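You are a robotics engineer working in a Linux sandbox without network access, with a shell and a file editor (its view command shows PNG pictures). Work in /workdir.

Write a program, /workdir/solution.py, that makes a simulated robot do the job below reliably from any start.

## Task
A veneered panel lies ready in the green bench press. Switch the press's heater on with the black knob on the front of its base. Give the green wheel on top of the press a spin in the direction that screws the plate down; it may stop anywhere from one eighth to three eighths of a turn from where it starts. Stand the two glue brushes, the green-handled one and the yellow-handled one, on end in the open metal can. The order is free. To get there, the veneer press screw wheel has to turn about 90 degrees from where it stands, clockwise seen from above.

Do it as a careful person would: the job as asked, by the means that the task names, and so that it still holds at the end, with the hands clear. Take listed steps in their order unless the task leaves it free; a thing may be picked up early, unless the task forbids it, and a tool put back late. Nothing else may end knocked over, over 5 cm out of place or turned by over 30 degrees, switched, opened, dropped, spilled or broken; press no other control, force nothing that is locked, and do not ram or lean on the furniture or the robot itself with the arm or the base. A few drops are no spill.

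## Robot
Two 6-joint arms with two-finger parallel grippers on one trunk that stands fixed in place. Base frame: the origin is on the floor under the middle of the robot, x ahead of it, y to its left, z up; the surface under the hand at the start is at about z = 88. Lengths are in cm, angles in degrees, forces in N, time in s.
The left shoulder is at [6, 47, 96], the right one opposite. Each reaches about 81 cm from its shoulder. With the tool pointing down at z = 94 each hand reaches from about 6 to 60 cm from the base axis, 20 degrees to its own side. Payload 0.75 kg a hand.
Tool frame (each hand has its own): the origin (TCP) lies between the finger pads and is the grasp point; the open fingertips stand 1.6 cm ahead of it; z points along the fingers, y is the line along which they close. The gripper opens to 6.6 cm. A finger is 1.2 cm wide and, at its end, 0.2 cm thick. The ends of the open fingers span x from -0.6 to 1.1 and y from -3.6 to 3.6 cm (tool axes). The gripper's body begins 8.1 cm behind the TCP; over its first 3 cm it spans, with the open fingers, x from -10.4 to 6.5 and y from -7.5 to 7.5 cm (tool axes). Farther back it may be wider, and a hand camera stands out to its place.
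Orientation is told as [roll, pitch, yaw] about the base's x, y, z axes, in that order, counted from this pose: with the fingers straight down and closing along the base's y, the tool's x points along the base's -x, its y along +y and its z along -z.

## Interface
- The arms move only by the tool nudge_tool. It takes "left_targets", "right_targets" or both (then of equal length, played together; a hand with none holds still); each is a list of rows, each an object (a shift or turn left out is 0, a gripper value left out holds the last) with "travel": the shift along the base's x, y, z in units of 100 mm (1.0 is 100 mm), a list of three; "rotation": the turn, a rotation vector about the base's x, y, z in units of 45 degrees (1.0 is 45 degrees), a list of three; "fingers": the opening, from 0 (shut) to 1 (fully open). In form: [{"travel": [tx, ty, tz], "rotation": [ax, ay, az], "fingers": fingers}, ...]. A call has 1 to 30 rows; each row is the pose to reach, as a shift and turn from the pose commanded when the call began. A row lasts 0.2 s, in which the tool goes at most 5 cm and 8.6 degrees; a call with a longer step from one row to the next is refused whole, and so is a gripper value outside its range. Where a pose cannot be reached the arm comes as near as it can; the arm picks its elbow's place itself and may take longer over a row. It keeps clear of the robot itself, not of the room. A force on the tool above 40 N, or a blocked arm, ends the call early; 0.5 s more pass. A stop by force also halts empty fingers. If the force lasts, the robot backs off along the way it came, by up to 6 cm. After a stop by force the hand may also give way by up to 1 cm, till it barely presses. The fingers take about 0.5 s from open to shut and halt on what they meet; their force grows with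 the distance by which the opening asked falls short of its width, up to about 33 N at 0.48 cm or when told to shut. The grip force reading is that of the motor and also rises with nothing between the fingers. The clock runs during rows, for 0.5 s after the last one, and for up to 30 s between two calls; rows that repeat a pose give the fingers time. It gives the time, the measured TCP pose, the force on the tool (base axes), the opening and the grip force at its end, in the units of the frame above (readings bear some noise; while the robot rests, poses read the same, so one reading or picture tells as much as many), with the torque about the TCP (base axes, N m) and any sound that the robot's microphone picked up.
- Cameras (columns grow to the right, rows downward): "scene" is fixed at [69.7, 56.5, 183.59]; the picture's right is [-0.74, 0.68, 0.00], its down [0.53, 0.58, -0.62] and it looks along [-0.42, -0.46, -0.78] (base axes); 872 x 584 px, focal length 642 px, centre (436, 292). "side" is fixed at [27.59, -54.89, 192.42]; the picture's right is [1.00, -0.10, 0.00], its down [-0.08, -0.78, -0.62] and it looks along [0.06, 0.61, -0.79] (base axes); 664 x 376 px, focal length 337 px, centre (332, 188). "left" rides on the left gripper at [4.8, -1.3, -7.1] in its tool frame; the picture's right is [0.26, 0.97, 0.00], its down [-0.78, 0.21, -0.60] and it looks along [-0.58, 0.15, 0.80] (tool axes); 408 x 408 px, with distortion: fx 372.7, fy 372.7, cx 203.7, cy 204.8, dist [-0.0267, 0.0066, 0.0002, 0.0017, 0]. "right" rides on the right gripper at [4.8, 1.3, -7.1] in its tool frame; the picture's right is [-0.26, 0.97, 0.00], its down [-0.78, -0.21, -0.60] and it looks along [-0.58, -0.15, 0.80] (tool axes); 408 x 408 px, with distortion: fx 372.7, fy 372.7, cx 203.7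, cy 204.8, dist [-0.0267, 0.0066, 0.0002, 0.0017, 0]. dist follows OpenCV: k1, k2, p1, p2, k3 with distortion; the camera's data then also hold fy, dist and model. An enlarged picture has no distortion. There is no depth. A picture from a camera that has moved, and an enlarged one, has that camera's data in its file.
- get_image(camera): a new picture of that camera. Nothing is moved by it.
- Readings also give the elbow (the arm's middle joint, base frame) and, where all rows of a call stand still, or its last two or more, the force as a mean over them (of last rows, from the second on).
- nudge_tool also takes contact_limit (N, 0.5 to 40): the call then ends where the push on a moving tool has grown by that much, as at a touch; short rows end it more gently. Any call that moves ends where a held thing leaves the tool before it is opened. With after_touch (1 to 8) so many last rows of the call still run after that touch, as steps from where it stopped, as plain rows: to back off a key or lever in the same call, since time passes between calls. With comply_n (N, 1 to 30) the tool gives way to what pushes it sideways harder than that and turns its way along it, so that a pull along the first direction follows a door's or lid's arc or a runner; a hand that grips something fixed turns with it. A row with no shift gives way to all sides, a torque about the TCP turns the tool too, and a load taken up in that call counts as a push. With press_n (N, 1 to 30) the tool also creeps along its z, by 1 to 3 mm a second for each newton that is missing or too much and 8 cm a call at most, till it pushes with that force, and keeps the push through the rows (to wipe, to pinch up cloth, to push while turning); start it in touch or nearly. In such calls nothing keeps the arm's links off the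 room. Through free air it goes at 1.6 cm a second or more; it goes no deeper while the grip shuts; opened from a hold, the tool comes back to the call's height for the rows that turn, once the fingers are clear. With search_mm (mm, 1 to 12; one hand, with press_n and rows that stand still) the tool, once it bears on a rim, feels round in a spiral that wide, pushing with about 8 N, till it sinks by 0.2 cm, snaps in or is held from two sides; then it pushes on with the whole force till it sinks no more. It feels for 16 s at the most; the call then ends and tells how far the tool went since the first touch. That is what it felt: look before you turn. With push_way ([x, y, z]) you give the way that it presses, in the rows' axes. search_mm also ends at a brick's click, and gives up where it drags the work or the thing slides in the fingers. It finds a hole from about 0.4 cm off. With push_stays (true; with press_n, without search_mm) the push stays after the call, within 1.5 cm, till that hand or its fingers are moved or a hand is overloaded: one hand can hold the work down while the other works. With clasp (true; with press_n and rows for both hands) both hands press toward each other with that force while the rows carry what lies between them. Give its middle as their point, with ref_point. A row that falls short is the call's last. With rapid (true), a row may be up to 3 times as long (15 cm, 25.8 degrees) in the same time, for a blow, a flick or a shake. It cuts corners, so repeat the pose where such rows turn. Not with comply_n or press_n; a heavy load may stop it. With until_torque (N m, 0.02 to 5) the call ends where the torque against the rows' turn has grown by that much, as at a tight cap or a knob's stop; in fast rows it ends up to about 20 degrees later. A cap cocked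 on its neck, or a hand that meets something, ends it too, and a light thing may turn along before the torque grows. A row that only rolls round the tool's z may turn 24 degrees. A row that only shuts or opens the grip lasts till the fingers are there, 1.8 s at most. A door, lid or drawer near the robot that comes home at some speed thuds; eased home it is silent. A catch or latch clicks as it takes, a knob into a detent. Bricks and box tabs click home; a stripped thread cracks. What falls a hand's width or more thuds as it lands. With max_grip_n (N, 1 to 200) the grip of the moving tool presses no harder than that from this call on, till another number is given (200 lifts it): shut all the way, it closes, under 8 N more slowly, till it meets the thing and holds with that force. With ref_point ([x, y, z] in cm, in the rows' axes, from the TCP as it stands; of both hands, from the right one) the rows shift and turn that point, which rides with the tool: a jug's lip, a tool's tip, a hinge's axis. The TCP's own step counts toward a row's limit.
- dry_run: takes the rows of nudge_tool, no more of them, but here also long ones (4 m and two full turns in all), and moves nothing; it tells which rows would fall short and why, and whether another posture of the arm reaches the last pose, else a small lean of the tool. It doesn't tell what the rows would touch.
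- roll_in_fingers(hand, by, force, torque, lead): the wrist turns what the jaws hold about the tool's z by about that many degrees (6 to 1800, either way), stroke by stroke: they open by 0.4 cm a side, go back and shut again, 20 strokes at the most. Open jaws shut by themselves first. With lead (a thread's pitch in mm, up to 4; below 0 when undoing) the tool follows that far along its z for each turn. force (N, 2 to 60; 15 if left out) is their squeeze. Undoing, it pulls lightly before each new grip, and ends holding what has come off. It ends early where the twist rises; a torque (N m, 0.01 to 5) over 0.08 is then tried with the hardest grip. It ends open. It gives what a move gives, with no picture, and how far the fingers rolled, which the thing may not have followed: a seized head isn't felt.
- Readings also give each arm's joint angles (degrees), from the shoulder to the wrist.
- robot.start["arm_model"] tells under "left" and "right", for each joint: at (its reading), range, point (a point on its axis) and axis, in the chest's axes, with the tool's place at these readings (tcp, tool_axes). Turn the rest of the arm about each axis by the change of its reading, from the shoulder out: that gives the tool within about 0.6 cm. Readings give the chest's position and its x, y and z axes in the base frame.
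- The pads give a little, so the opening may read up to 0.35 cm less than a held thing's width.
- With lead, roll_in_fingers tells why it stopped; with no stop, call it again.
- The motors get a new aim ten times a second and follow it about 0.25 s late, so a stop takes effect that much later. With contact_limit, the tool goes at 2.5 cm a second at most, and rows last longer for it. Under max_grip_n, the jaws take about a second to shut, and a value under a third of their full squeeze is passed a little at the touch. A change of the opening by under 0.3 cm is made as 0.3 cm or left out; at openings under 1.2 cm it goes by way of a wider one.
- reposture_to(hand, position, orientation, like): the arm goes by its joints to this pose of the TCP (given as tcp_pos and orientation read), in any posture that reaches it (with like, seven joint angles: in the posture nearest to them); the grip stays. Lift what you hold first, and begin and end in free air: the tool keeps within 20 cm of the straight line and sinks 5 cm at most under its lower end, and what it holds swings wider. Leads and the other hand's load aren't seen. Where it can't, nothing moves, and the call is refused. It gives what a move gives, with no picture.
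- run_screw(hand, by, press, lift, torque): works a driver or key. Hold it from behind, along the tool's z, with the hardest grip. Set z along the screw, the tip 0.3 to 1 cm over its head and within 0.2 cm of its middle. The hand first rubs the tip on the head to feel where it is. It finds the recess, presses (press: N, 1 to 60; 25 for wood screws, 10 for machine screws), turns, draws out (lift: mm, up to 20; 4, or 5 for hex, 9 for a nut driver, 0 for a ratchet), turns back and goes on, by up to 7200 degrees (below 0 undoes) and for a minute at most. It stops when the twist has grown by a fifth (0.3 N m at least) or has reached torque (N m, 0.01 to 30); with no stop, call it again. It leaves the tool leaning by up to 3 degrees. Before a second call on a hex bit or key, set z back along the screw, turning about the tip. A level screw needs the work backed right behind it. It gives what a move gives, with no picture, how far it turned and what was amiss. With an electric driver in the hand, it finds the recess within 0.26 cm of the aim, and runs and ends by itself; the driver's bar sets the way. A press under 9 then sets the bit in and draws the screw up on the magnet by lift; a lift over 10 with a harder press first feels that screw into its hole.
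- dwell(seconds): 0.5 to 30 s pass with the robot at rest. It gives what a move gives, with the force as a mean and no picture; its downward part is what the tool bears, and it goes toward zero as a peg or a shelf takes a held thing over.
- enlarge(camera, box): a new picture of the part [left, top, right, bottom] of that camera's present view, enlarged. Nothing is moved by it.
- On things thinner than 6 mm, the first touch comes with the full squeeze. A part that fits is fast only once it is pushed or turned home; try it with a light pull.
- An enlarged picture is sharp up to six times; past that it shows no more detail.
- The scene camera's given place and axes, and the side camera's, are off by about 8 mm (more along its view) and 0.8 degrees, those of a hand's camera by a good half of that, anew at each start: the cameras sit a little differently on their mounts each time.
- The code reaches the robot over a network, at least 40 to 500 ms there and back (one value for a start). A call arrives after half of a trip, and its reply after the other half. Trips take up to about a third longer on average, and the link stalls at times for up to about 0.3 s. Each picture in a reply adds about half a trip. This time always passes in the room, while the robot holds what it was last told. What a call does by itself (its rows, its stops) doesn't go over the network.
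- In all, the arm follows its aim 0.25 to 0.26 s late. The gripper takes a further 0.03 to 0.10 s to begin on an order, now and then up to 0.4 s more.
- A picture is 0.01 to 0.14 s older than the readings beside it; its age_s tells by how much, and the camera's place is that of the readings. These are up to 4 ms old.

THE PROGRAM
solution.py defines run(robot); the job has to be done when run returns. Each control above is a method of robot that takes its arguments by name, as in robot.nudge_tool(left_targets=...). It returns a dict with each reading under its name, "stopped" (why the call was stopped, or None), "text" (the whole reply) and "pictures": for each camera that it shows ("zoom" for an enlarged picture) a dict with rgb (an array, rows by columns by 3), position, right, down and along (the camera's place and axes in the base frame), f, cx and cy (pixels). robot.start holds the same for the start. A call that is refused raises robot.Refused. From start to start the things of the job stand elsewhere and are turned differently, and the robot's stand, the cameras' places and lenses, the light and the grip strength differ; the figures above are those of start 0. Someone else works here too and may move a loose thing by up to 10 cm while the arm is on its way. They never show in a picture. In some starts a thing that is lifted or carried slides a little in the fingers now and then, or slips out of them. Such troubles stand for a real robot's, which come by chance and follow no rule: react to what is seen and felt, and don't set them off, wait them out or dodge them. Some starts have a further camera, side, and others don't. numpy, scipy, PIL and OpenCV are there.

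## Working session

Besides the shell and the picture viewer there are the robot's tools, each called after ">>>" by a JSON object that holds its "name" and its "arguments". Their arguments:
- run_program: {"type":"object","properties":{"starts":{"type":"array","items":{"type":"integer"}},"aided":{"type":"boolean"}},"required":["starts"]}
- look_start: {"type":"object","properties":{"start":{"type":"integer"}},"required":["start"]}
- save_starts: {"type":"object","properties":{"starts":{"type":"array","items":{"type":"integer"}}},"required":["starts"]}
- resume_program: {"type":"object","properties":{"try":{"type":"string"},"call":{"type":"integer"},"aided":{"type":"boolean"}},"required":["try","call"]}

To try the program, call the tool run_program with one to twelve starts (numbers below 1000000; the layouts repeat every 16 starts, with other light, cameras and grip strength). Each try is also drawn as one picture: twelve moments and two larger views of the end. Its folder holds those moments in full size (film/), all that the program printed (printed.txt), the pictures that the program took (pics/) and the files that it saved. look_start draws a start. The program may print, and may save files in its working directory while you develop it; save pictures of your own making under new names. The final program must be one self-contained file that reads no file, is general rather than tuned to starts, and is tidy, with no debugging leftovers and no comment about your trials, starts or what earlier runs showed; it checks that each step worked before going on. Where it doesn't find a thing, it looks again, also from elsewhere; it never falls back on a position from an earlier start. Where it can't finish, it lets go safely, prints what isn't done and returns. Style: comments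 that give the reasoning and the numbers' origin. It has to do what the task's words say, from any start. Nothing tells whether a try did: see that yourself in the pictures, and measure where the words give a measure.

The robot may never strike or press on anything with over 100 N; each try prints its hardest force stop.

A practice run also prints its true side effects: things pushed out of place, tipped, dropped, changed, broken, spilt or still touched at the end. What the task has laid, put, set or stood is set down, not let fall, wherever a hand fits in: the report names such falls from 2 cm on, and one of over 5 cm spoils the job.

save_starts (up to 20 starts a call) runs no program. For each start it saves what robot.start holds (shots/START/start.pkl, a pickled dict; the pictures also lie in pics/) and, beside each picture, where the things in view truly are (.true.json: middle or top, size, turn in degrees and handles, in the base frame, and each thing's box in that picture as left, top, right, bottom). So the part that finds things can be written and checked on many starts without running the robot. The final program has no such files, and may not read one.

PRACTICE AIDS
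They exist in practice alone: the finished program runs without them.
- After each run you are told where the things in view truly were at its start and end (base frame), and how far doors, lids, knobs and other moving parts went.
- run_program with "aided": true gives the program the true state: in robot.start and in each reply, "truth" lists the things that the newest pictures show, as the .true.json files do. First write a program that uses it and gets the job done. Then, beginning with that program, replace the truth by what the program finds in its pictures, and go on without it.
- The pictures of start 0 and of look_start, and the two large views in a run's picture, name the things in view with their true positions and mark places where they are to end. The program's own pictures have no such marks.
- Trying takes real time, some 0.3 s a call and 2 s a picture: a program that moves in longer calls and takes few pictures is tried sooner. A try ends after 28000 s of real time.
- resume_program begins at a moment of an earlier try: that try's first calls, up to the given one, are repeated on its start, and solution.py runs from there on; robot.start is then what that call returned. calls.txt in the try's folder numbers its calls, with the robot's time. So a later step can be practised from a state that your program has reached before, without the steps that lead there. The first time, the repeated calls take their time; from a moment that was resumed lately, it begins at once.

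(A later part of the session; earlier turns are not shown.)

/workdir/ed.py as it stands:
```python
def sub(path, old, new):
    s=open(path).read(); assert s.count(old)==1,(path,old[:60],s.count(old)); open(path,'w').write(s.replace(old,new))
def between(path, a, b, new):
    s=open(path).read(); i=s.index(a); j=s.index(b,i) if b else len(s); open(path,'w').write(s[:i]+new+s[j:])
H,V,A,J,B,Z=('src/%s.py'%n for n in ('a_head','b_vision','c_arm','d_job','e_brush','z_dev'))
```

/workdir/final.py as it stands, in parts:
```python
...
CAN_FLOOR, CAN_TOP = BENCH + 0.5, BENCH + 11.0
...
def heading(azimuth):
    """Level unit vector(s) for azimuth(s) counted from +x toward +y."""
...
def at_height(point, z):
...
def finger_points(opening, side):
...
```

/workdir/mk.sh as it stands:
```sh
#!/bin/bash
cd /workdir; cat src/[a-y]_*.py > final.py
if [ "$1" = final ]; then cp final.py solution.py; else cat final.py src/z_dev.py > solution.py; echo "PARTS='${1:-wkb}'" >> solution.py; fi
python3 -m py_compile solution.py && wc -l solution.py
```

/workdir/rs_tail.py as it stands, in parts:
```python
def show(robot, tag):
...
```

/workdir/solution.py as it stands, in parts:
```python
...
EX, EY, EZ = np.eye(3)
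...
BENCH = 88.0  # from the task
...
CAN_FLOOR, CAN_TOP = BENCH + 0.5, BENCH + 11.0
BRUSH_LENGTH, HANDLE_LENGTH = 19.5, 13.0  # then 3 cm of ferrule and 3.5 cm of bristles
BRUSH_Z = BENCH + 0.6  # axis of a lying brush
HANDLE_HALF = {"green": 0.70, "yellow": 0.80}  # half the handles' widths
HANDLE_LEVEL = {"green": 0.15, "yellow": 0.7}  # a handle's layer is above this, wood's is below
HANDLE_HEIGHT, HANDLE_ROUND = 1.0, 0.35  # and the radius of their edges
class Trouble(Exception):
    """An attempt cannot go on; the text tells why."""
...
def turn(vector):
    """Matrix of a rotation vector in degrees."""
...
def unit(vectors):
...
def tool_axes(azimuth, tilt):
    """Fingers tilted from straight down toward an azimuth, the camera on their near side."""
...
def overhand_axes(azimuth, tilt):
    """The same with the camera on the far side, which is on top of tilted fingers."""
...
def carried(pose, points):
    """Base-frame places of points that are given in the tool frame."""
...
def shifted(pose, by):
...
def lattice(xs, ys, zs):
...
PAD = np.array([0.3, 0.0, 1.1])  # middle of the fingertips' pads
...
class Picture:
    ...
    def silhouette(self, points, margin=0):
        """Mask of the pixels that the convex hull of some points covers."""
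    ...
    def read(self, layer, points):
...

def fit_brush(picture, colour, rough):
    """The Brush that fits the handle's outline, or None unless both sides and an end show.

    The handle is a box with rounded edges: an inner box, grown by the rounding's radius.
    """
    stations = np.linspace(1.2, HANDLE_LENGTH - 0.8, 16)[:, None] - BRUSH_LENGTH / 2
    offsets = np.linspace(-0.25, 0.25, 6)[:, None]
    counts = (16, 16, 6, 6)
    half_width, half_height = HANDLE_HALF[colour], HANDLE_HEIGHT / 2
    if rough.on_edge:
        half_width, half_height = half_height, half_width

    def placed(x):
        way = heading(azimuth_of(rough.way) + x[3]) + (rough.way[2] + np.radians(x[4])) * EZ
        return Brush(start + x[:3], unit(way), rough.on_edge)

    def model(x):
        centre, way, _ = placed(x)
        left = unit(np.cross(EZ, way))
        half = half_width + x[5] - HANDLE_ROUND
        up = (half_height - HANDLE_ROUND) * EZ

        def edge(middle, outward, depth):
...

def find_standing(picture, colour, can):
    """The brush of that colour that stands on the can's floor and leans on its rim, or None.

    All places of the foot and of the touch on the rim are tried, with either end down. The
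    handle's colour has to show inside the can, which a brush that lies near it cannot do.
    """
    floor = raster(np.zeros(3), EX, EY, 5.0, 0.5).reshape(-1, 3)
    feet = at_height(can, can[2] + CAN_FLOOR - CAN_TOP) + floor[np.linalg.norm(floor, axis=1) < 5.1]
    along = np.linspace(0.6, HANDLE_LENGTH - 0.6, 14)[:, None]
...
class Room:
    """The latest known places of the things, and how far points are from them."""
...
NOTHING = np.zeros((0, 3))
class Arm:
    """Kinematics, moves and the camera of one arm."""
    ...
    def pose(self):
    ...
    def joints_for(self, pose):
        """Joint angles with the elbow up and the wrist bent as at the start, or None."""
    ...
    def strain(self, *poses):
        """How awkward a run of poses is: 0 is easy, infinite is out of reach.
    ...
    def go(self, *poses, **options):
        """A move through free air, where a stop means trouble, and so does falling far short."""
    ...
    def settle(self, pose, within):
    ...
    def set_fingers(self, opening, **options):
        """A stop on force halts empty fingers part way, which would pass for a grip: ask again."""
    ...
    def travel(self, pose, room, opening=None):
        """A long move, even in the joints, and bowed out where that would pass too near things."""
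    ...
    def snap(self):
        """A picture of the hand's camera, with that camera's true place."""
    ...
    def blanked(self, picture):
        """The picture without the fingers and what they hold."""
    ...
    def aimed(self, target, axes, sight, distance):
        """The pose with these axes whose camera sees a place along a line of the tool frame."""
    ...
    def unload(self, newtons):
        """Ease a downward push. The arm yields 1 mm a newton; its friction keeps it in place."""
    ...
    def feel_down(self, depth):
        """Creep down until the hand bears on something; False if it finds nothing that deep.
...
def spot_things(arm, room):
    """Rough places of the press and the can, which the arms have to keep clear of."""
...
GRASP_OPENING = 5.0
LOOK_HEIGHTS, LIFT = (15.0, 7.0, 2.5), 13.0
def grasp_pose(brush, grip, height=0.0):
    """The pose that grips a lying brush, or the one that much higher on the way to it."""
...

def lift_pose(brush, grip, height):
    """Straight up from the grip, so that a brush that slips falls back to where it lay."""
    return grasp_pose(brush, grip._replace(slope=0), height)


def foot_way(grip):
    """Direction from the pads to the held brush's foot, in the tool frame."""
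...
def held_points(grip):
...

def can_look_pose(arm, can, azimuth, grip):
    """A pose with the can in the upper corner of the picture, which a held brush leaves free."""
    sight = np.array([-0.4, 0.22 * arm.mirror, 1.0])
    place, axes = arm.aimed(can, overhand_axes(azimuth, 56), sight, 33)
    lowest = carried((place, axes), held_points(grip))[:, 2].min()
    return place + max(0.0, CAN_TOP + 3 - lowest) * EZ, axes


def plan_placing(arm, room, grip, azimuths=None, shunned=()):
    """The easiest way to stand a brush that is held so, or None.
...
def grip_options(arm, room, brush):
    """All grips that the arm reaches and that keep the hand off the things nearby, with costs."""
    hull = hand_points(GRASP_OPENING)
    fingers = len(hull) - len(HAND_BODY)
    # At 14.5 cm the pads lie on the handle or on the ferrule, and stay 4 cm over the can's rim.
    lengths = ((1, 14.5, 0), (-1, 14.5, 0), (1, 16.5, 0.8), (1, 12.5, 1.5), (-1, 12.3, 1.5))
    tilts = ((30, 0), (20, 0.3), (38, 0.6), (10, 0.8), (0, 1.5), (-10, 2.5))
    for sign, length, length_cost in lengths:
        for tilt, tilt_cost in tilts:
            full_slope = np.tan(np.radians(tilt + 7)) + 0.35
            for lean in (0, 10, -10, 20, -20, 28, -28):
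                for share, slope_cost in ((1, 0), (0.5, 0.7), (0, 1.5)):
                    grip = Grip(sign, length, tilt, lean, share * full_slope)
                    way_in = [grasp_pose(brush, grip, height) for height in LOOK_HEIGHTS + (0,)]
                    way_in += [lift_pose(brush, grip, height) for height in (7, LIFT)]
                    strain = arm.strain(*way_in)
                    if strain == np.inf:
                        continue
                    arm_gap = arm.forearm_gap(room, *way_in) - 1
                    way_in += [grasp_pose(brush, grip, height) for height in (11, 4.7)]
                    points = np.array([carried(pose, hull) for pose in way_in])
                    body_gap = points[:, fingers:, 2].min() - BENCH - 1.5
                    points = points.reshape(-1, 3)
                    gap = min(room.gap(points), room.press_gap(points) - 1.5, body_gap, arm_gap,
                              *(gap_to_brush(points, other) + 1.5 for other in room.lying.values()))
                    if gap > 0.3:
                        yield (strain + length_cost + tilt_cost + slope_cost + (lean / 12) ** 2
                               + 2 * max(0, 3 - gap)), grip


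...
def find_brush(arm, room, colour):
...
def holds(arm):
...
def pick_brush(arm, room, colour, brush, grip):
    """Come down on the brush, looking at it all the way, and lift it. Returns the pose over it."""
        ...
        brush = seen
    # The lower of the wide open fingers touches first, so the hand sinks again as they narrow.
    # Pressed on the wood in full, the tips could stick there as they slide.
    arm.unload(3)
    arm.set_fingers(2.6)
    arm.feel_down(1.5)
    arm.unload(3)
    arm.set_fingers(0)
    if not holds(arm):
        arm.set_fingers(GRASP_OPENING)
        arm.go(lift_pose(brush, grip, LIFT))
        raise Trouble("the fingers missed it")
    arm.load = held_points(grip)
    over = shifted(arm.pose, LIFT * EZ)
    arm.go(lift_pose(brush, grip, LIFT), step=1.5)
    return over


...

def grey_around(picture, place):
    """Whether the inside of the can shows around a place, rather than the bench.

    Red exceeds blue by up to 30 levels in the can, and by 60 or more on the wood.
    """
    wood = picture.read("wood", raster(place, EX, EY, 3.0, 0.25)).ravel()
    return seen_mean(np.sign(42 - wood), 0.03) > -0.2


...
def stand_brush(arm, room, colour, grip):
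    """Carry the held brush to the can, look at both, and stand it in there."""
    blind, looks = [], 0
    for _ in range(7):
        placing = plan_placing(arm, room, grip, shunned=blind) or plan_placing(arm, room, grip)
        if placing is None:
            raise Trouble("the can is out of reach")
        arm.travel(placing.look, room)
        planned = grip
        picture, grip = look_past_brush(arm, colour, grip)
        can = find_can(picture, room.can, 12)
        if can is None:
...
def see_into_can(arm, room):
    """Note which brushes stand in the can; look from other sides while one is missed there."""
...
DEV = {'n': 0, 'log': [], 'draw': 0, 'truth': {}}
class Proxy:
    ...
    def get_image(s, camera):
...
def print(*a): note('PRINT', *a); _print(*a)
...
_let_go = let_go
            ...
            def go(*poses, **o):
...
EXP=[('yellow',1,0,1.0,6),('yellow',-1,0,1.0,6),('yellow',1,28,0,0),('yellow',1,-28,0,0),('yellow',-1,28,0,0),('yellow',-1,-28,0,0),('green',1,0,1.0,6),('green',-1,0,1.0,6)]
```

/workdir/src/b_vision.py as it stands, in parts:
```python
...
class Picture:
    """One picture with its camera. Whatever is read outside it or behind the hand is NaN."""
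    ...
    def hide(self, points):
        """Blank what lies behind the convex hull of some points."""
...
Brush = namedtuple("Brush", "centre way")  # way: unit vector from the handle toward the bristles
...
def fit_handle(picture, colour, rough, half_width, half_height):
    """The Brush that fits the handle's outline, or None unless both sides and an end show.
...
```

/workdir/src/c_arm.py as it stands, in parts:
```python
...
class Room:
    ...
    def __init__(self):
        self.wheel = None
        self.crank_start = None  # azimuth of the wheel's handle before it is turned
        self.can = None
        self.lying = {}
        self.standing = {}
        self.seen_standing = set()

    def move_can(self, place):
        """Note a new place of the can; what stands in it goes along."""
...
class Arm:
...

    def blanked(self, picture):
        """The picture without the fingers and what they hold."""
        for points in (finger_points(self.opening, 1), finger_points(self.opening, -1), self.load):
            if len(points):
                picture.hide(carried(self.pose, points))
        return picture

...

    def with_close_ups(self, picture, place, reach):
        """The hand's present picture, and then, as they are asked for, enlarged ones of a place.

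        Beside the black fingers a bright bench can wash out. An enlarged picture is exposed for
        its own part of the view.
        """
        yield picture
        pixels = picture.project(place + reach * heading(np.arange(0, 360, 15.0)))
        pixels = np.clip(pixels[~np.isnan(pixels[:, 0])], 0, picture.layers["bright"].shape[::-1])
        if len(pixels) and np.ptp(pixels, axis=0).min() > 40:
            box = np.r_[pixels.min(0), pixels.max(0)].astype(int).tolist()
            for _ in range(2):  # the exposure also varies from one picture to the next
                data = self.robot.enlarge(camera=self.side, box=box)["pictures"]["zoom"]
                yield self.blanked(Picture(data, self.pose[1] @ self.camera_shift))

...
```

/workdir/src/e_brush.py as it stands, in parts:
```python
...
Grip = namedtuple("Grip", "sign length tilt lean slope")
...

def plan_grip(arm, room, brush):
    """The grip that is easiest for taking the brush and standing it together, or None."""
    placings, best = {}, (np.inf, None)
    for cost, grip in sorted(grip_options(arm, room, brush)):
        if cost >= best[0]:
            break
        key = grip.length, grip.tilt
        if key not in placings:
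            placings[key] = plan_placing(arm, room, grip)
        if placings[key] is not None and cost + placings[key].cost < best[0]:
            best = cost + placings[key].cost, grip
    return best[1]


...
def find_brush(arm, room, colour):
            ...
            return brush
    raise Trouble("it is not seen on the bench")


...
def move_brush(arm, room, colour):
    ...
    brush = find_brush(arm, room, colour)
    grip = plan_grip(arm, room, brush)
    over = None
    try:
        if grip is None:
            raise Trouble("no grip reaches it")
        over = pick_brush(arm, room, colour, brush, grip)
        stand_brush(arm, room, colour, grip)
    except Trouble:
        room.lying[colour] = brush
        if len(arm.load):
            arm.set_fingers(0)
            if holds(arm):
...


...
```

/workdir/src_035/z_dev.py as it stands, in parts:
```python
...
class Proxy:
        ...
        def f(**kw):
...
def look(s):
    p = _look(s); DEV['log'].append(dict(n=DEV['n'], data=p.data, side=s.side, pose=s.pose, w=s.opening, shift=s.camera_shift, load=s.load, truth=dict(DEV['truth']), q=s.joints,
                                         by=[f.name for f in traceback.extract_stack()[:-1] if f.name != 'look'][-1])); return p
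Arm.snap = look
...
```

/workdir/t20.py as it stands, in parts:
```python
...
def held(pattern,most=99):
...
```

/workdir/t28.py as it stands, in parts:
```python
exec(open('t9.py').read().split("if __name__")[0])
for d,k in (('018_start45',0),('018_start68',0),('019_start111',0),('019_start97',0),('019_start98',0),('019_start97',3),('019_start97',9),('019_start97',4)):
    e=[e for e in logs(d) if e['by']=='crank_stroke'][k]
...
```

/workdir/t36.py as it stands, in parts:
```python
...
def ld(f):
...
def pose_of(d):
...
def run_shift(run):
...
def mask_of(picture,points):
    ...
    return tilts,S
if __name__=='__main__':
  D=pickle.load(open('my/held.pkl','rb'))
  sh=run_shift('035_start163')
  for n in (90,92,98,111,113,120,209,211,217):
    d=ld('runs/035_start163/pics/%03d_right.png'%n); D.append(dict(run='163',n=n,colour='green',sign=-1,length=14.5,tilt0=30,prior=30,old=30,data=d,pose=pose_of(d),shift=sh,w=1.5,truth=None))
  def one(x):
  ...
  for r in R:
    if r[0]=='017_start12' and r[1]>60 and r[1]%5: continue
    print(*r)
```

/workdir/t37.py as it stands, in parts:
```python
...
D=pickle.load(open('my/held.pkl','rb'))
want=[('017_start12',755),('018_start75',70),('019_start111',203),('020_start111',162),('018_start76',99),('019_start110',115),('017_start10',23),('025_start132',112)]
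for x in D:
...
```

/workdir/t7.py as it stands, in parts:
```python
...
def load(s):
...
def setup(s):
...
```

```bash
cd /workdir; cat > e10.py <<'E'
exec(open('ed.py').read())
between(V,'def fit_brush(','def find_standing(','''def fit_brush(picture, colour, rough):
    """The brush that lies on the bench near a rough place, or None.

    The handle's width tells its distance. If that puts it deeper in the bench than the hand's
    own error explains, it has rolled onto its narrow side.
    """
    halves = HANDLE_HALF[colour], HANDLE_HEIGHT / 2
    for section, deepest in ((halves, 1.8), (halves[::-1], 3.0)):
        brush = fit_handle(picture, colour, rough, *section)
        if brush is not None and -deepest < brush.centre[2] - BRUSH_Z < 4:
            return brush
    return None


''')
sub(B,'''def lift_pose(brush, grip, height):
    """Straight up from the grip, so that a brush that slips falls back to where it lay."""
    return grasp_pose(brush, grip._replace(slope=0), height)


''','')
sub(B,'''way_in += [lift_pose(brush, grip, height) for height in (7, LIFT)]''','''way_in += [shifted(way_in[-1], height * EZ) for height in (7, LIFT)]''')
between(B,'''    if not holds(arm):
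        arm.set_fingers(GRASP_OPENING)''','def grey_around(','''    # Straight up, so that a brush that slips falls back to where it lay.
    over = shifted(arm.pose, LIFT * EZ)
    if not holds(arm):
        arm.set_fingers(GRASP_OPENING)
        arm.go(over)
        raise Trouble("the fingers missed it")
    arm.load = held_points(grip)
    arm.go(over, step=1.5)
    return over


def lay_back(arm, room, over):
    """Put the held brush down where it was taken from."""
    over = arm.with_load_above(over, BENCH + 9)
    arm.travel(over, room)
    arm.settle(over, 0.5)
    arm.feel_down(over[0][2] - BENCH)
    arm.unload(6)
    arm.set_fingers(3.0)
    arm.load = NOTHING
    arm.go(over)


def look_past_brush(arm, colour, grip):
    """A picture with the held brush blanked, and the grip with the tilt that it has now.

    The brush can only swing between the pads, but it may do so until it hangs straight down.
    Its tilt is the one at which the handle's silhouette lies best on the handle's colour.
    """
    if not holds(arm):
        raise Trouble("it slipped out of the fingers")
    picture = arm.snap()
    shows = picture.layers[colour] > HANDLE_LEVEL[colour]
    arm.load = NOTHING
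    behind_finger = np.isnan(arm.blanked(picture).layers[colour])
    votes = np.where(shows, 1.0, np.where(behind_finger, -0.1, -0.5))

    def score(tilt):
        def part(start, end, half_width):
            along = grip.length - BRUSH_LENGTH * (grip.sign > 0) + grip.sign * np.r_[start, end]
            box = lattice(along, (-half_width, half_width), (-0.5, 0.5))
            return picture.silhouette(carried(arm.pose, PAD - box @ turn(EY * tilt).T))

        handle = part(0, HANDLE_LENGTH, HANDLE_HALF[colour])
        if grip.sign < 0:  # ferrule and bristles are then in front of it
            handle &= ~part(HANDLE_LENGTH, BRUSH_LENGTH, 0.85)
        return votes[handle].sum()

    best, tilt = max((score(tilt), tilt) for tilt in np.arange(-40.0, 125.0, 1.5))
    if best - score(grip.tilt) > 100 + 0.04 * best:
        grip = grip._replace(tilt=tilt)
    arm.load = held_points(grip)
    return arm.blanked(picture), grip


''')
sub(B,'''    place, axes = arm.aimed(can, overhand_axes(azimuth, 56), sight, 33)
    lowest = carried((place, axes), held_points(grip))[:, 2].min()
    return place + max(0.0, CAN_TOP + 3 - lowest) * EZ, axes
''','''    tilt = 56 if grip.tilt < 45 else max(0, 100 - grip.tilt)  # near that of standing the brush
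    return raised(arm.aimed(can, overhand_axes(azimuth, tilt), sight, 33), grip, CAN_TOP + 3)
''')
sub(B,'''def can_look_pose(''','''def raised(pose, points, z):
    """The pose, moved up as far as it takes to have some points of the tool frame above z."""
    return shifted(pose, max(0.0, z - carried(pose, points)[:, 2].min()) * EZ)


def can_look_pose(''')
sub(B,'''    return raised(arm.aimed(can, overhand_axes(azimuth, tilt), sight, 33), grip, CAN_TOP + 3)
''','''    pose = arm.aimed(can, overhand_axes(azimuth, tilt), sight, 33)
    return raised(pose, held_points(grip), CAN_TOP + 3)
''')
sub(B,'over = arm.with_load_above(over, BENCH + 9)','over = raised(over, arm.load, BENCH + 9)')
sub(B,'''    blind, looks = [], 0
''','''    _, grip = look_past_brush(arm, colour, grip)
    clear = raised(arm.pose, arm.load, BENCH + 9)  # it may have swung down as it was lifted
    if clear[0][2] > arm.pose[0][2] + 1:
        arm.go(clear, step=1.5)
    blind, looks = [], 0
''')
E
python3 e10.py; python3 t40.py; cat > x2.py <<'E'

OUT = []
def let_go(arm, up):
    colour = CUR[0]; arm.unload(3); arm.set_fingers(0, max_grip_n=1.0)
    place, axes = arm.pose; pad = place + axes @ PAD; grip = CUR[1]
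    for k in range(1, 14):
        a = axes @ turn(-EY * 8 * k); pose = (pad - a @ PAD, a)
        if arm.joints_for(pose) is None: print('unreachable', k); break
        try: arm.go(pose)
        except Trouble as t: print(t); break
        p, g = look_past_brush(arm, colour, grip); t = DEV['truth']['glue brush' if colour == 'green' else 'hide glue brush']
        d = unit(np.array(t['centre']) - (arm.pose[0] + arm.pose[1] @ PAD)) @ arm.pose[1]
        OUT.append(dict(colour=colour, grip=tuple(grip), data=p.data, pose=arm.pose, w=arm.opening, shift=arm.camera_shift, truth=t, turned=8 * k))
        print(colour, grip.sign, 'nominal', grip.tilt + 8 * k, 'est', g.tilt, 'truth', t['centre'], t['tilt'], t['yaw'])
    arm.set_fingers(0, max_grip_n=200); arm.go(shifted(arm.pose, 14 * EZ)); pickle.dump(OUT, open('swing.pkl', 'wb'))
    raise Again()
class Again(Exception): pass
CUR = []
def run(robot):
    robot.start['pictures'] = {**robot.get_image(camera='right')['pictures'], **robot.get_image(camera='scene')['pictures']}
    robot = Proxy(robot); arm = Arm(robot, 'right'); room = Room(); arm.home = (np.array([30, -47, 116.]), tool_axes(0, 0))
    spot_things(arm, room)
    for colour, sign in EXP:
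        brush = find_brush(arm, room, colour)
        grip = min((c, g) for c, g in grip_options(arm, room, brush) if g.sign == sign and plan_placing(arm, room, g._replace(lean=0), [20, 40, 60]))[1]; CUR[:] = colour, grip; print(grip)
        over = pick_brush(arm, room, colour, brush, grip); keep = let_go
        try: stand_brush(arm, room, colour, grip)
        except Again:
            globals()['let_go'] = _let_go
            try: stand_brush(arm, room, colour, grip); see_into_can(arm, room); print(room.seen_standing)
            except Trouble as t: print('TROUBLE', t); lay_back(arm, room, over)
            globals()['let_go'] = keep
    pickle.dump(DEV['log'], open('log.pkl', 'wb'))
E
./mk.sh b; cat x2.py >> solution.py; echo "EXP=[('green',1),('yellow',-1)]" >> solution.py
```

```text
507
020_start103 72 see_again green none None None 0
1668 solution.py
```

>>> {"name": "resume_program", "arguments": {"try": "035_start160", "call": 50, "aided": true}}

```text
start 160: the program crashed; ended at 172 s after 59 calls; force stops 0; side effects: glue brush is still touched; picture: runs/038_start160/film.png
truly, at the start (base frame, cm): veneer press heater switch middle [46.8, 36.0, 91.6], turned to -0.0 degrees (shut 0.0, open 90.0); veneer press screw wheel middle [62.7, 23.0, 122.3], turned to 0.0 degrees (shut 0.0, open 1800.0); glue brush middle [33.9, -11.6, 88.6], turned 105.0 degrees; boiler can middle [45.0, -8.0, 93.5], turned 0.0 degrees; hide glue brush middle [35.7, -27.2, 88.6], turned 7.0 degrees; glue rag middle [35.3, -44.7, 88.3], its own corners [[26.9, -52.5, 88.4], [42.6, -53.0, 88.3], [43.4, -37.3, 88.3], [27.7, -36.8, 88.4]], 100% lying open; brad tacker trigger middle [60.8, -67.0, 104.3], slid to -0.0 (shut 0.0, open 0.4);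 veneer press platen middle [63.0, 23.0, 103.2], slid to 0.0 (shut 0.0, open 4.0); brad tacker safety nose middle [57.6, -67.0, 89.1], slid to -0.0 (shut 0.0, open 0.4); tack cloth middle [36.2, 73.3, 80.3], its own corners [[28.6, 63.9, 80.4], [45.2, 65.7, 80.4], [43.6, 82.3, 80.3], [27.0, 80.5, 80.4]], 100% lying open
truly, at the end (base frame, cm): veneer press heater switch middle [46.8, 36.0, 91.6], turned to 90.0 degrees (shut 0.0, open 90.0); veneer press screw wheel middle [63.0, 23.3, 122.3], turned to 85.9 degrees (shut 0.0, open 1800.0); glue brush middle [40.6, -7.9, 101.5], turned 126.0 degrees; boiler can middle [44.8, -8.1, 93.5], turned -2.0 degrees; hide glue brush middle [35.7, -27.2, 88.6], turned 7.0 degrees; veneer press platen middle [63.0, 23.0, 103.0], slid to 0.19 (shut 0.0, open 4.0); wooden mallet middle [66.9, -13.0, 91.2], turned 5.0 degrees; glue rag middle [35.3, -44.7, 88.3], its own corners [[26.9, -52.5, 88.4], [42.6, -53.0, 88.3], [43.4, -37.3, 88.3], [27.7, -36.8, 88.4]], 100% lying open
truly, parts that move: veneer press heater switch turns from 0 (shut) to 90 (open) degrees: -0 at the start, -0 to 90 on the way, 90 at the end; veneer press screw wheel turns from 0 (shut) to 1800 (open) degrees: 0 at the start, 0 to 85.9 on the way, 85.9 at the end; brad tacker trigger slides from 0 (shut) to 4 (open) mm: -0 at the start, -0 to -0 on the way, -0 at the end; veneer press platen slides from 0 (shut) to 40 (open) mm: 0 at the start, 0 to 1.9 on the way, 1.9 at the end; brad tacker safety nose slides from 0 (shut) to 4 (open) mm: -0 at the start, -0 to -0 on the way, -0 at the end; knob drawer slides from 0 (shut) to 306 (open) mm: 0 at the start, 0 to 0 on the way, 0 at the end
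Grip(sign=1, length=16.5, tilt=20, lean=10, slope=np.float64(0.0))
green 1 nominal 28 est 29.0 truth [41.1, -6.7, 98.0] 82 162.0
green 1 nominal 36 est 20 truth [40.9, -7.0, 98.1] 78 140.0
green 1 nominal 44 est 20 truth [40.8, -7.6, 99.4] 71 130.0
green 1 nominal 52 est 20 truth [40.7, -8.2, 101.0] 65 127.0
green 1 nominal 60 est 32.0 truth [40.4, -8.0, 100.3] 66 127.0
green 1 nominal 68 est 39.5 truth [40.4, -7.9, 99.1] 67 126.0
green 1 nominal 76 est 48.5 truth [40.5, -7.9, 99.0] 66 127.0
green 1 nominal 84 est 57.5 truth [40.5, -8.0, 99.0] 65 128.0
green 1 nominal 92 est 71.0 truth [40.6, -8.0, 98.7] 65 128.0
unreachable 10
Traceback (most recent call last):
  File "solution.py", line 1695, in run
    try: stand_brush(arm, room, colour, grip)
         ~~~~~~~~~~~^^^^^^^^^^^^^^^^^^^^^^^^^
  File "solution.py", line 1495, in stand_brush
    let_go(arm, -grip.sign * placing.brush.way)
    ~~~~~~^^^^^^^^^^^^^^^^^^^^^^^^^^^^^^^^^^^^^
  File "solution.py", line 1683, in let_go
    arm.set_fingers(0, max_grip_n=200); arm.go(shifted(arm.pose, 14 * EZ)); pickle.dump(OUT, open('swing.pkl', 'wb'))
                                        ~~~~~~^^^^^^^^^^^^^^^^^^^^^^^^^^^^
  File "solution.py", line 751, in go
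    raise Trouble("the arm did not get there")
<run_path>.Trouble: the arm did not get there
```

```bash
cd /workdir; cat > t41.py <<'E'
exec(open('t36.py').read().split("if __name__=='__main__':\n  D=")[0])
class Fake(Arm):
    def __init__(s,x): s.x=x; s.load=NOTHING
    pose=property(lambda s:s.x['pose']); opening=property(lambda s:s.x['w'])
    def snap(s): return Picture(s.x['data'],s.x['pose'][1]@s.x['shift'])
D=[x for x in pickle.load(open('my/held.pkl','rb')) if x['run']!='017_start12']
sh=run_shift('035_start163')
for n in (90,92,98,111,209,217):
    d=ld('runs/035_start163/pics/%03d_right.png'%n); D.append(dict(run='163',n=n,colour='green',sign=-1,length=14.5,tilt0=30,prior=30,old=88,data=d,pose=pose_of(d),shift=sh,w=1.5,truth=None))
def one(x):
    g=look_past_brush(Fake(x),x['colour'],Grip(x['sign'],x['length'],x['tilt0'],0,0))[1]; t=x['truth']; tt=np.nan
    if t and (x['sign']>0 or abs(x['pose'][1][2,2])<0.5):
        w=heading(t['yaw'])*np.cos(np.radians(t['tilt']))+EZ*np.sin(np.radians(t['tilt'])); w=-w*np.sign(w[2]); l=w@x['pose'][1]; tt=np.degrees(np.arctan2(l[2],-l[0]))
    return x['run'].replace('_start','/'),x['n'],x['colour'][0],x['sign'],x['tilt0'],'old',x['old'],'true %.0f'%tt,'new',g.tilt
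from multiprocessing import Pool
with Pool() as P: R=P.map(one,D)
for r in R:
    if r[-1]!=r[4] or abs(r[6]-r[4])>4: print(*r)
E
python3 t41.py | paste - - - | expand -t 58
```

```text
017/1 24 g -1 20 old 16.5 true nan new 17.0               017/10 23 g 1 30 old 61.5 true 34 new 30                  017/10 143 y -1 30 old 30.0 true nan new 33.5
017/10 150 y -1 30 old 30.0 true 30 new 33.5              017/7 24 g -1 30 old 28.5 true nan new 27.5               018/45 120 y 1 20 old 24.5 true 21 new 20
018/46 71 g -1 30 old 34.5 true nan new 35.0              018/46 111 y 1 20 old 26.5 true 22 new 20                 018/67 105 y -1 20 old 22.5 true nan new 23.0
018/68 100 y 1 20 old 25.5 true 19 new 20                 018/72 71 g 1 30 old 36.5 true 36 new 30                  018/74 60 g 1 20 old 15.5 true 16 new 20
018/74 101 y -1 30 old 31.5 true nan new 32.0             018/75 70 g -1 20 old 8.5 true nan new 60.5               018/75 178 y 1 20 old 26.5 true 21 new 20
018/76 99 y 1 20 old 25.5 true 19 new 20                  019/101 105 y 1 20 old 28.5 true 27 new 20                019/111 201 y -1 20 old 20.0 true nan new 30.5
019/111 203 y -1 20 old 20.0 true 21 new 30.5             019/111 208 y -1 20 old 20.0 true 20 new 29.0             019/96 61 g -1 30 old 33.5 true nan new 33.5
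019/97 104 g -1 30 old 27.5 true nan new 27.5             019/98 61 g 1 30 old 39.5 true 37 new 45.5                019/99 124 y -1 20 old 22.5 true nan new 24.5
020/111 160 y -1 20 old 20.0 true nan new 27.5            020/111 162 y -1 20 old 20.0 true 20 new 27.5             020/111 167 y -1 20 old 20.0 true 20 new 26.0
020/120 64 g -1 10 old 6.5 true nan new 6.5               020/122 105 y -1 30 old 32.5 true nan new 32.0            020/97 92 g -1 20 old 18.5 true nan new 17.0
025/129 117 g -1 20 old 15.5 true nan new 15.5            025/130 131 y 1 20 old 27.5 true 22 new 20                025/132 74 g 1 10 old 10.0 true 5 new 3.5
025/132 110 y 1 20 old 27.5 true 20 new 20                025/132 114 y 1 20 old 27.5 true 21 new 20                025/132 118 y 1 20 old 27.5 true 21 new 20
025/132 122 y 1 20 old 27.5 true 21 new 20                025/132 126 y 1 20 old 27.5 true 21 new 20                025/132 130 y 1 20 old 27.5 true 21 new 20
025/132 134 y 1 20 old 27.5 true 20 new 20                025/135 69 g -1 20 old 25.5 true nan new 20               033/143 153 y -1 20 old 27.5 true nan new 29.0
033/150 79 g -1 30 old 36.5 true nan new 36.5             034/131 121 y -1 20 old 22.5 true nan new 24.5            034/145 63 g -1 20 old 15.5 true nan new 15.5
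163 90 g -1 30 old 88 true nan new 86.0                   163 92 g -1 30 old 88 true nan new 62.0                   163 98 g -1 30 old 88 true nan new 62.0
163 111 g -1 30 old 88 true nan new 92.0                  163 209 g -1 30 old 88 true nan new 89.0                  163 217 g -1 30 old 88 true nan new 87.5
```

```bash
cd /workdir; cat > t42.py <<'E'
exec(open('t41.py').read().split("def one(x):\n    g=")[0])
want=[('019_start111',203),('020_start111',162),('163',92),('163',98),('019_start98',61),('018_start72',71),('025_start132',74),('033_start143',153)]
for x in D:
    if (x['run'],x['n']) in want:
        a=Fake(x); p=a.snap(); im=np.array(x['data']['rgb'])[:,:,::-1].copy(); im=(255*(im/255)**0.7).astype(np.uint8)
        grip=Grip(x['sign'],x['length'],x['prior'],0,0); butt=grip.length-BRUSH_LENGTH*(grip.sign>0); t=x['old']
        def part(a,b,half,thick): return mask_of(p,carried(x['pose'],PAD-lattice(butt+grip.sign*np.array([a,b]),(-half,half),(-thick,thick))@turn(EY*t).T))
        for m,c in ((part(0,13,HANDLE_HALF[x['colour']],0.5),(255,0,255)),(part(13,19.5,0.85,0.5),(255,255,0)),(p.layers[x['colour']]>HANDLE_LEVEL[x['colour']],(0,0,255)),(np.isnan(a.blanked(p).layers['green']),(255,255,255))):
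            cv2.drawContours(im,cv2.findContours(m.astype(np.uint8),cv2.RETR_LIST,cv2.CHAIN_APPROX_NONE)[0],-1,c,1)
        cv2.putText(im,'%s %d'%(x['run'],x['n']),(200,400),0,0.5,(255,255,255),1); DRAW.append(im)
show(4,360)
E
python3 t42.py
```

```text
(no output)
```

View /workdir/my/t.png

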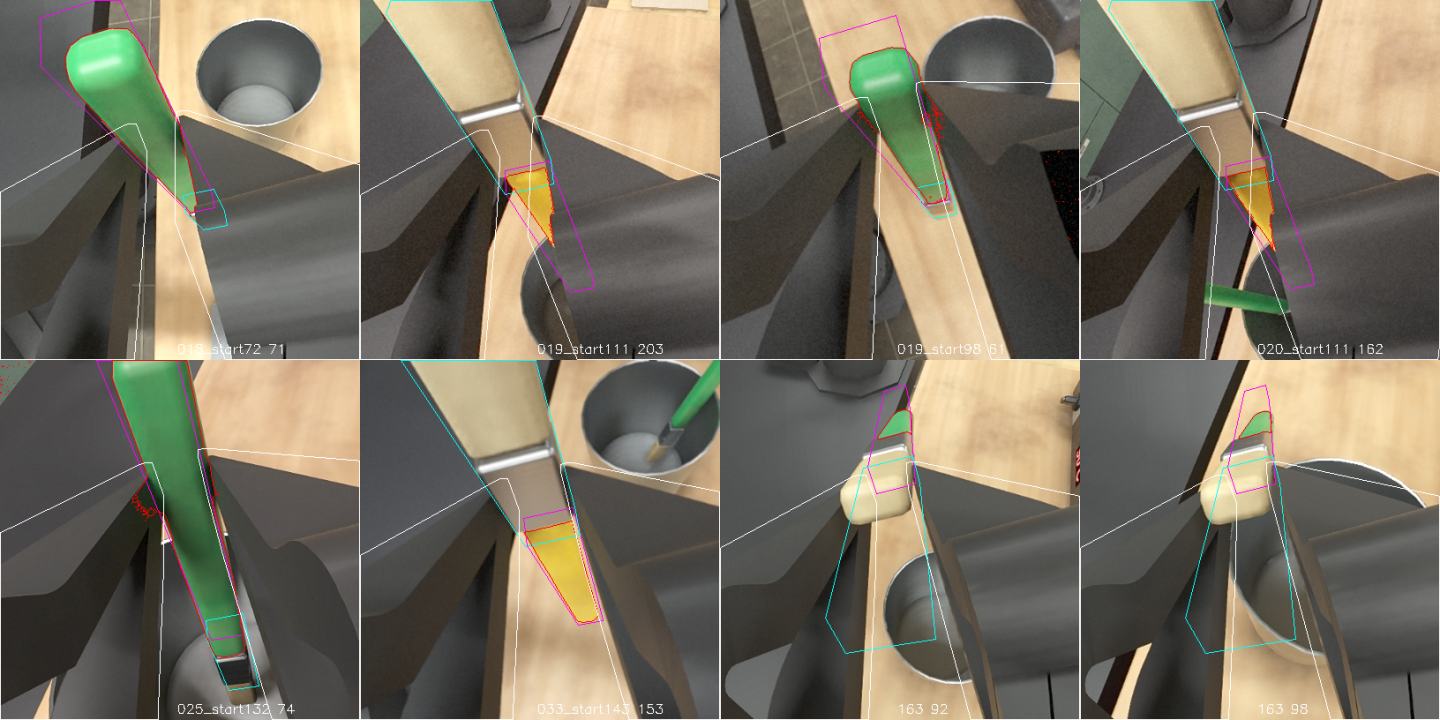

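```bash
cd /workdir; cat > e11.py <<'E'
exec(open('ed.py').read())
between(B,'def look_past_brush(','def grey_around(','''def handle_silhouette(picture, pose, colour, grip):
    """Mask of the pixels that would show the handle of a brush that is held so."""
    def part(start, end, half_width):
        along = grip.length - BRUSH_LENGTH * (grip.sign > 0) + grip.sign * np.r_[start, end]
        box = lattice(along, (-half_width, half_width), (-HANDLE_HEIGHT / 2, HANDLE_HEIGHT / 2))
        return picture.silhouette(carried(pose, PAD - box @ turn(EY * grip.tilt).T))

    handle = part(0, HANDLE_LENGTH, HANDLE_HALF[colour])
    if grip.sign > 0:
        return handle
    return handle & ~part(HANDLE_LENGTH, BRUSH_LENGTH, 0.85)  # ferrule and bristles are in front


def look_past_brush(arm, colour, grip):
    """A picture with the held brush blanked, and the grip with the tilt that it has now.

    Between the pads the brush can slide, and swing until it hangs straight down. Its tilt is the
    one at which the handle's silhouette lies best on the handle's colour.
    """
    if not holds(arm):
        raise Trouble("it slipped out of the fingers")
    picture, pose = arm.snap(), arm.pose
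    shows = picture.layers[colour] > HANDLE_LEVEL[colour]
    arm.load = NOTHING
    behind_finger = np.isnan(arm.blanked(picture).layers[colour])
    votes = np.where(shows, 1.0, np.where(behind_finger, 0.0, -0.3))

    def score(tilt):
        held = (grip._replace(tilt=tilt, length=grip.length + slid) for slid in (-1, 0, 1.2, 2.5))
        return max(votes[handle_silhouette(picture, pose, colour, way)].sum() for way in held)

    # Of equal tilts the nearest wins, and a change has to explain clearly more pixels.
    best, tilt = max((score(tilt) - abs(tilt - grip.tilt), tilt) for tilt in range(-40, 125, 2))
    if best - score(grip.tilt) > 80 + 0.02 * best:
        grip = grip._replace(tilt=tilt)
    arm.load = held_points(grip)
    return arm.blanked(picture), grip


''')
E
python3 e11.py; time python3 t41.py | paste - - - | expand -t 58
```

```text
017/1 24 g -1 20 old 16.5 true nan new 16                 017/10 23 g 1 30 old 61.5 true 34 new 30                  017/7 24 g -1 30 old 28.5 true nan new 28
018/45 120 y 1 20 old 24.5 true 21 new 20                 018/46 71 g -1 30 old 34.5 true nan new 36                018/46 111 y 1 20 old 26.5 true 22 new 20
018/68 100 y 1 20 old 25.5 true 19 new 20                 018/72 71 g 1 30 old 36.5 true 36 new 30                  018/74 60 g 1 20 old 15.5 true 16 new 20
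018/75 70 g -1 20 old 8.5 true nan new 58                 018/75 136 g -1 20 old 17.5 true nan new 18               018/75 178 y 1 20 old 26.5 true 21 new 20
018/76 99 y 1 20 old 25.5 true 19 new 20                  019/101 105 y 1 20 old 28.5 true 27 new 20                019/96 61 g -1 30 old 33.5 true nan new 36
019/97 104 g -1 30 old 27.5 true nan new 28               019/98 61 g 1 30 old 39.5 true 37 new 30                  020/120 64 g -1 10 old 6.5 true nan new 6
020/124 64 g 1 20 old 20.0 true 18 new 14                 020/97 92 g -1 20 old 18.5 true nan new 16                025/129 117 g -1 20 old 15.5 true nan new 16
025/130 131 y 1 20 old 27.5 true 22 new 20                025/132 74 g 1 10 old 10.0 true 5 new 4                   025/132 110 y 1 20 old 27.5 true 20 new 20
025/132 114 y 1 20 old 27.5 true 21 new 20                025/132 118 y 1 20 old 27.5 true 21 new 20                025/132 122 y 1 20 old 27.5 true 21 new 20
025/132 126 y 1 20 old 27.5 true 21 new 20                025/132 130 y 1 20 old 27.5 true 21 new 20                025/132 134 y 1 20 old 27.5 true 20 new 20
025/135 69 g -1 20 old 25.5 true nan new 20               033/143 153 y -1 20 old 27.5 true nan new 28              033/150 79 g -1 30 old 36.5 true nan new 36
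034/145 63 g -1 20 old 15.5 true nan new 16               163 90 g -1 30 old 88 true nan new 86                     163 92 g -1 30 old 88 true nan new 82
163 98 g -1 30 old 88 true nan new 82                     163 111 g -1 30 old 88 true nan new 92                    163 209 g -1 30 old 88 true nan new 88
163 217 g -1 30 old 88 true nan new 88                                                                              
real	0m6.310s
user	0m11.821s
sys	0m0.183s
```

```bash
cd /workdir; cat > e12.py <<'E'
exec(open('ed.py').read())
sub(H,'''        self.seen_standing = set()
''','''        self.seen_standing = set()
        self.failed_grips = {colour: [] for colour in HANDLE_HALF}
''')
between(B,'def plan_grip(','        if cost >= best[0]:','''def plan_grip(arm, room, brush, failed):
    """The grip that is easiest for taking the brush and standing it together, or None."""
    def setback(grip):
        """One failure may be chance; after more, a different grip and view get their turn."""
        alike = sum(other.sign == grip.sign and abs(other.tilt - grip.tilt) < 15
                    and abs(other.lean - grip.lean) < 15 for other in failed)
        return 2.5 * max(0, alike - 1)

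    placings, best = {}, (np.inf, None)
    for cost, grip in sorted((cost + setback(grip), grip)
                             for cost, grip in grip_options(arm, room, brush)):
''')
sub(B,'''    grip = plan_grip(arm, room, brush)
    over = None
    try:
        if grip is None:
            raise Trouble("no grip reaches it")
        over =''','''    grip = plan_grip(arm, room, brush, room.failed_grips[colour])
    if grip is None:
        room.lying[colour] = brush
        raise Trouble("no grip reaches it")
    over = None
    try:
        over =''')
sub(B,'''        room.lying[colour] = brush
        if len(arm.load):''','''        room.lying[colour] = brush
        room.failed_grips[colour].append(grip)
        if len(arm.load):''')
sub(B,'''    raise Trouble("it is not seen on the bench")
''','''    # It may have fallen into the can. Expected there, it is looked for from all sides.
    room.standing[colour] = Brush(at_height(room.can, CAN_FLOOR + BRUSH_LENGTH / 2), EZ)
    raise Trouble("it is not seen on the bench")
''')
sub(B,'''    picture, pose = arm.snap(), arm.pose
    shows = picture.layers[colour] > HANDLE_LEVEL[colour]
    arm.load = NOTHING
    behind_finger = np.isnan(arm.blanked(picture).layers[colour])
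    votes = np.where(shows, 1.0, np.where(behind_finger, 0.0, -0.3))
''','''    picture, pose = arm.snap(), arm.pose
    shows = picture.layers[colour] > HANDLE_LEVEL[colour]
    behind_finger = np.isnan(arm.without_fingers(picture).layers[colour])
    votes = np.where(shows, 1.0, np.where(behind_finger, 0.0, -0.3))
''')
sub(B,'''    arm.load = held_points(grip)
    return arm.blanked(picture), grip
''','''    arm.load = held_points(grip)
    picture.hide(carried(pose, arm.load))
    return picture, grip
''')
between(A,'    def blanked(self, picture):','    def with_close_ups(','''    def without_fingers(self, picture):
        for side in (1, -1):
            picture.hide(carried(self.pose, finger_points(self.opening, side)))
        return picture

    def look(self):
        return self.without_fingers(self.snap())

''')
sub(A,'yield self.blanked(Picture(','yield self.without_fingers(Picture(')
sub(Z,"if f.name != 'look']","if f.name not in ('look',)]")
E
python3 e12.py; grep -n "blanked\|\.load" src/[a-e]*.py; cat > x3.py <<'E'

_pick = pick_brush
def pick_brush(arm, room, colour, brush, grip):
    """Test rig: after the lift, pry the brush round in the fingers against the bench."""
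    over = _pick(arm, room, colour, brush, grip)
    if colour in SWUNG: return over
    SWUNG.add(colour); place, axes = over
    for k in range(PASSES):
        arm.go(shifted(over, -9 * EZ))
        pad = place + axes @ PAD
        a = axes @ turn(-EY * 25); arm.go((pad - 9 * EZ - a @ PAD, a)); arm.set_fingers(0, max_grip_n=3); arm.feel_down(6); arm.set_fingers(0, max_grip_n=200)
        arm.go((pad - a @ PAD, a)); arm.go(over)
    return over
SWUNG = set()
E
python3 - <<'E'
exec(open('/workdir/t36.py').read().split("if __name__=='__main__':\n  D=")[0].replace("open('","open('/workdir/").replace("/workdir/%s","%s")) if 0 else None
E
cat t18.py | head -30; cat t7.py | head -20
```

```text
src/c_arm.py:80:        self.load = NOTHING  # points of what the fingers hold, in the tool frame
src/c_arm.py:202:        hull = np.concatenate([hand_points(FULLY_OPEN), self.load])
src/c_arm.py:238:    def blanked(self, picture):
src/c_arm.py:240:        for points in (finger_points(self.opening, 1), finger_points(self.opening, -1), self.load):
src/c_arm.py:246:        return self.blanked(self.snap())
src/c_arm.py:261:                yield self.blanked(Picture(data, self.pose[1] @ self.camera_shift))
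src/c_arm.py:286:        self.load = NOTHING
src/e_brush.py:262:    arm.load = held_points(grip)
src/e_brush.py:269:    over = raised(over, arm.load, BENCH + 9)
src/e_brush.py:275:    arm.load = NOTHING
src/e_brush.py:293:    """A picture with the held brush blanked, and the grip with the tilt that it has now.
src/e_brush.py:302:    arm.load = NOTHING
src/e_brush.py:303:    behind_finger = np.isnan(arm.blanked(picture).layers[colour])
src/e_brush.py:314:    arm.load = held_points(grip)
src/e_brush.py:315:    return arm.blanked(picture), grip
src/e_brush.py:360:    arm.load = NOTHING
src/e_brush.py:369:    clear = raised(arm.pose, arm.load, BENCH + 9)  # it may have swung down as it was lifted
src/e_brush.py:443:        if len(arm.load):
exec(open('t7.py').read().split("if __name__")[0])
from multiprocessing import Pool
def one(a):
    s,k=a
    R,room,T=setup(s); arms={h:Arm(R,h) for h in ('right',)}; rng=np.random.default_rng(s*100+k); o='%2d/%d'%(s,k)
    edge=room.wheel[0]-43
    if k:
        for _ in range(200):
            d=heading(rng.uniform(0,360))*rng.uniform(5,10); w=rng.integers(3); L=dict(room.lying); can=room.can
            if w==2: can=can+d
            else: c=('green','yellow')[w]; L[c]=Brush(L[c].centre+d,turn(EZ*rng.uniform(-20,20))@L[c].way)
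            P=[brush_points(b) for b in L.values()]
            if can[0]-6<edge or room.press_gap((can-9*EZ)[None])<7: continue
            if any(p[:,0].min()<edge or gap_to_cylinder(p,can,6,0,99)<1.5 or room.press_gap(p)<2 for p in P) or gap_to_brush(P[0],L['yellow'])<1.5: continue
            room.lying,room.can=L,can; o+=' moved %s'%'gyc'[w]; break
    bad=False
    for c in ('green','yellow'):
        b=room.lying.pop(c); t=time.time()
        for h,arm in arms.items():
            g=plan_grip(arm,room,b)
            if g is not None: break
        if g is None: o+=' NONE %s %s can %s'%(b.centre,b.way,room.can); bad=True; room.lying[c]=b; continue
        p=plan_placing(arm,room,g); room.standing[c]=p.brush; bad|=h=='left'
        o+=' | %s %d %.1f t%d l%d s%.1f place %.1f az%.0f side%.0f %.0fs'%(h[0],*g,p.cost,p.azimuth,wrap(azimuth_of(p.brush.centre-room.can)-p.azimuth),time.time()-t)
    return o,bad or (k==0 and s%4==0)
with Pool() as P:
    R=P.map(one,[(s,k) for k in range(8) for s in range(16)])
for o,b in R:
    if b: print(o)
import pickle,json,glob,time,sys
exec(open('final.py').read()); np.set_printoptions(precision=1,suppress=True,linewidth=200)
def load(s):
    d=pickle.load(open(f'shots/{s}/start.pkl','rb')); T={}
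    for f in glob.glob(f'shots/{s}/pics/*.true.json'):
        for t in json.load(open(f))['things']: T[t['name']]=t
    return d,T
def setup(s):
    d,T=load(s)
    class R: start=d
    room=Room(); room.wheel=at_height(T['veneer press screw wheel']['pivot'],WHEEL_Z); room.can=at_height(T['boiler can']['centre'],CAN_TOP)
    for c,n in (('green','glue brush'),('yellow','hide glue brush')): room.lying[c]=Brush(np.array(T[n]['centre']),-heading(T[n]['yaw']))
    return R,room,T
if __name__=='__main__':
  for s in range(16):
    R,room,T=setup(s); arm=Arm(R,'right'); t=time.time(); r2=Room()
    spot_things([Picture(R.start['pictures'][c]) for c in ('scene','side')],r2); o='%2d %s %s %.1fs'%(s,(r2.wheel-room.wheel)[:2],(r2.can-room.can)[:2],time.time()-t)
    for c in ('green','yellow'):
        t=time.time(); b=room.lying.pop(c); g=plan_grip(arm,room,b)
        if g is None: o+=' NONE'; continueTraceback (most recent call last):
  File "/workdir/e12.py", line 2, in <module>
    sub(H,'''        self.seen_standing = set()
    ~~~^^^^^^^^^^^^^^^^^^^^^^^^^^^^^^^^^^^^^^^^
    ''','''        self.seen_standing = set()
    ^^^^^^^^^^^^^^^^^^^^^^^^^^^^^^^^^^^^^^^^^
            self.failed_grips = {colour: [] for colour in HANDLE_HALF}
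            ^^^^^^^^^^^^^^^^^^^^^^^^^^^^^^^^^^^^^^^^^^^^^^^^^^^^^^^^^^
    ''')
    ^^^^
  File "<string>", line 2, in sub
AssertionError: ('src/a_head.py', '        self.seen_standing = set()\n', 0)
```

```bash
cd /workdir; sed -i "s/^sub(H,'''        self.seen_standing/sub(A,'''        self.seen_standing/" e12.py; python3 e12.py; grep -n "blanked" src/[a-e]*.py; cat > x2.py <<'E'

class Again(Exception): pass
CUR = {}
def let_go(arm, up):
    if CUR['passes'] == 0: return _let_go(arm, up)
    CUR['passes'] -= 1
    colour = CUR['colour']; arm.unload(3); arm.set_fingers(0, max_grip_n=1.0)
    place, axes = arm.pose; pad = place + axes @ PAD
    for k in range(1, 8):
        a = axes @ turn(-EY * 8 * k); pose = (pad - a @ PAD, a)
        if arm.strain(pose, shifted(pose, 14 * EZ)) == np.inf: break
        arm.go(pose)
    arm.set_fingers(0, max_grip_n=200); arm.go(shifted(arm.pose, 14 * EZ))
    print('pried by', 8 * k, 'now', look_past_brush(arm, colour, CUR['grip'])[1].tilt)
    raise Again()
_stand = stand_brush
def stand_brush(arm, room, colour, grip):
    CUR.update(colour=colour, grip=grip, passes=PASSES.pop(colour, 0)); print(colour, grip)
    while True:
        try: return _stand(arm, room, colour, grip)
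        except Again: pass
E
./mk.sh b; cat x2.py >> solution.py; echo "PASSES={'green':2,'yellow':2}" >> solution.py; cat > t43.py <<'E'
exec(open('t7.py').read().split("if __name__")[0])
for s in range(16):
    R,room,T=setup(s); arm=Arm(R,'right'); room.lying={}; o='%2d'%s
    for tilt in (44,50,60,70,80,90,100,110,120):
        p=plan_placing(arm,room,Grip(-1,14.5,tilt,0,0)); o+=' | %d: %s'%(tilt,'-' if p is None else '%.1f'%p.cost)
    print(o)
E
python3 t43.py
```

```text
src/e_brush.py:302:    """A picture with the held brush blanked, and the grip with the tilt that it has now.
1685 solution.py
 0 | 44: 0.8 | 50: 1.1 | 60: 2.1 | 70: 3.3 | 80: - | 90: - | 100: - | 110: - | 120: -
 1 | 44: 2.2 | 50: 2.8 | 60: - | 70: - | 80: - | 90: - | 100: - | 110: - | 120: -
 2 | 44: 2.2 | 50: 2.5 | 60: 4.8 | 70: - | 80: - | 90: - | 100: - | 110: - | 120: -
 3 | 44: 0.6 | 50: 0.7 | 60: 0.8 | 70: 2.0 | 80: - | 90: - | 100: - | 110: - | 120: -
 4 | 44: 0.6 | 50: 0.7 | 60: 0.9 | 70: 1.2 | 80: 3.5 | 90: - | 100: - | 110: - | 120: -
 5 | 44: 2.1 | 50: 2.3 | 60: 4.4 | 70: - | 80: - | 90: - | 100: - | 110: - | 120: -
 6 | 44: 0.9 | 50: 1.0 | 60: 1.6 | 70: 2.7 | 80: - | 90: - | 100: - | 110: - | 120: -
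 7 | 44: 1.1 | 50: 1.7 | 60: 2.7 | 70: - | 80: - | 90: - | 100: - | 110: - | 120: -
 8 | 44: 0.9 | 50: 0.9 | 60: 1.0 | 70: 1.6 | 80: - | 90: - | 100: - | 110: - | 120: -
 9 | 44: 0.8 | 50: 0.8 | 60: 1.1 | 70: 2.2 | 80: - | 90: - | 100: - | 110: - | 120: -
10 | 44: 1.5 | 50: 2.3 | 60: 3.3 | 70: - | 80: - | 90: - | 100: - | 110: - | 120: -
11 | 44: 2.5 | 50: 3.2 | 60: - | 70: - | 80: - | 90: - | 100: - | 110: - | 120: -
12 | 44: 0.7 | 50: 0.8 | 60: 0.9 | 70: 1.7 | 80: - | 90: - | 100: - | 110: - | 120: -
13 | 44: 1.0 | 50: 1.2 | 60: 2.2 | 70: 4.3 | 80: - | 90: - | 100: - | 110: - | 120: -
14 | 44: 1.6 | 50: 2.1 | 60: 3.6 | 70: - | 80: - | 90: - | 100: - | 110: - | 120: -
15 | 44: 0.6 | 50: 0.7 | 60: 0.8 | 70: 1.0 | 80: 2.1 | 90: - | 100: - | 110: - | 120: -
```

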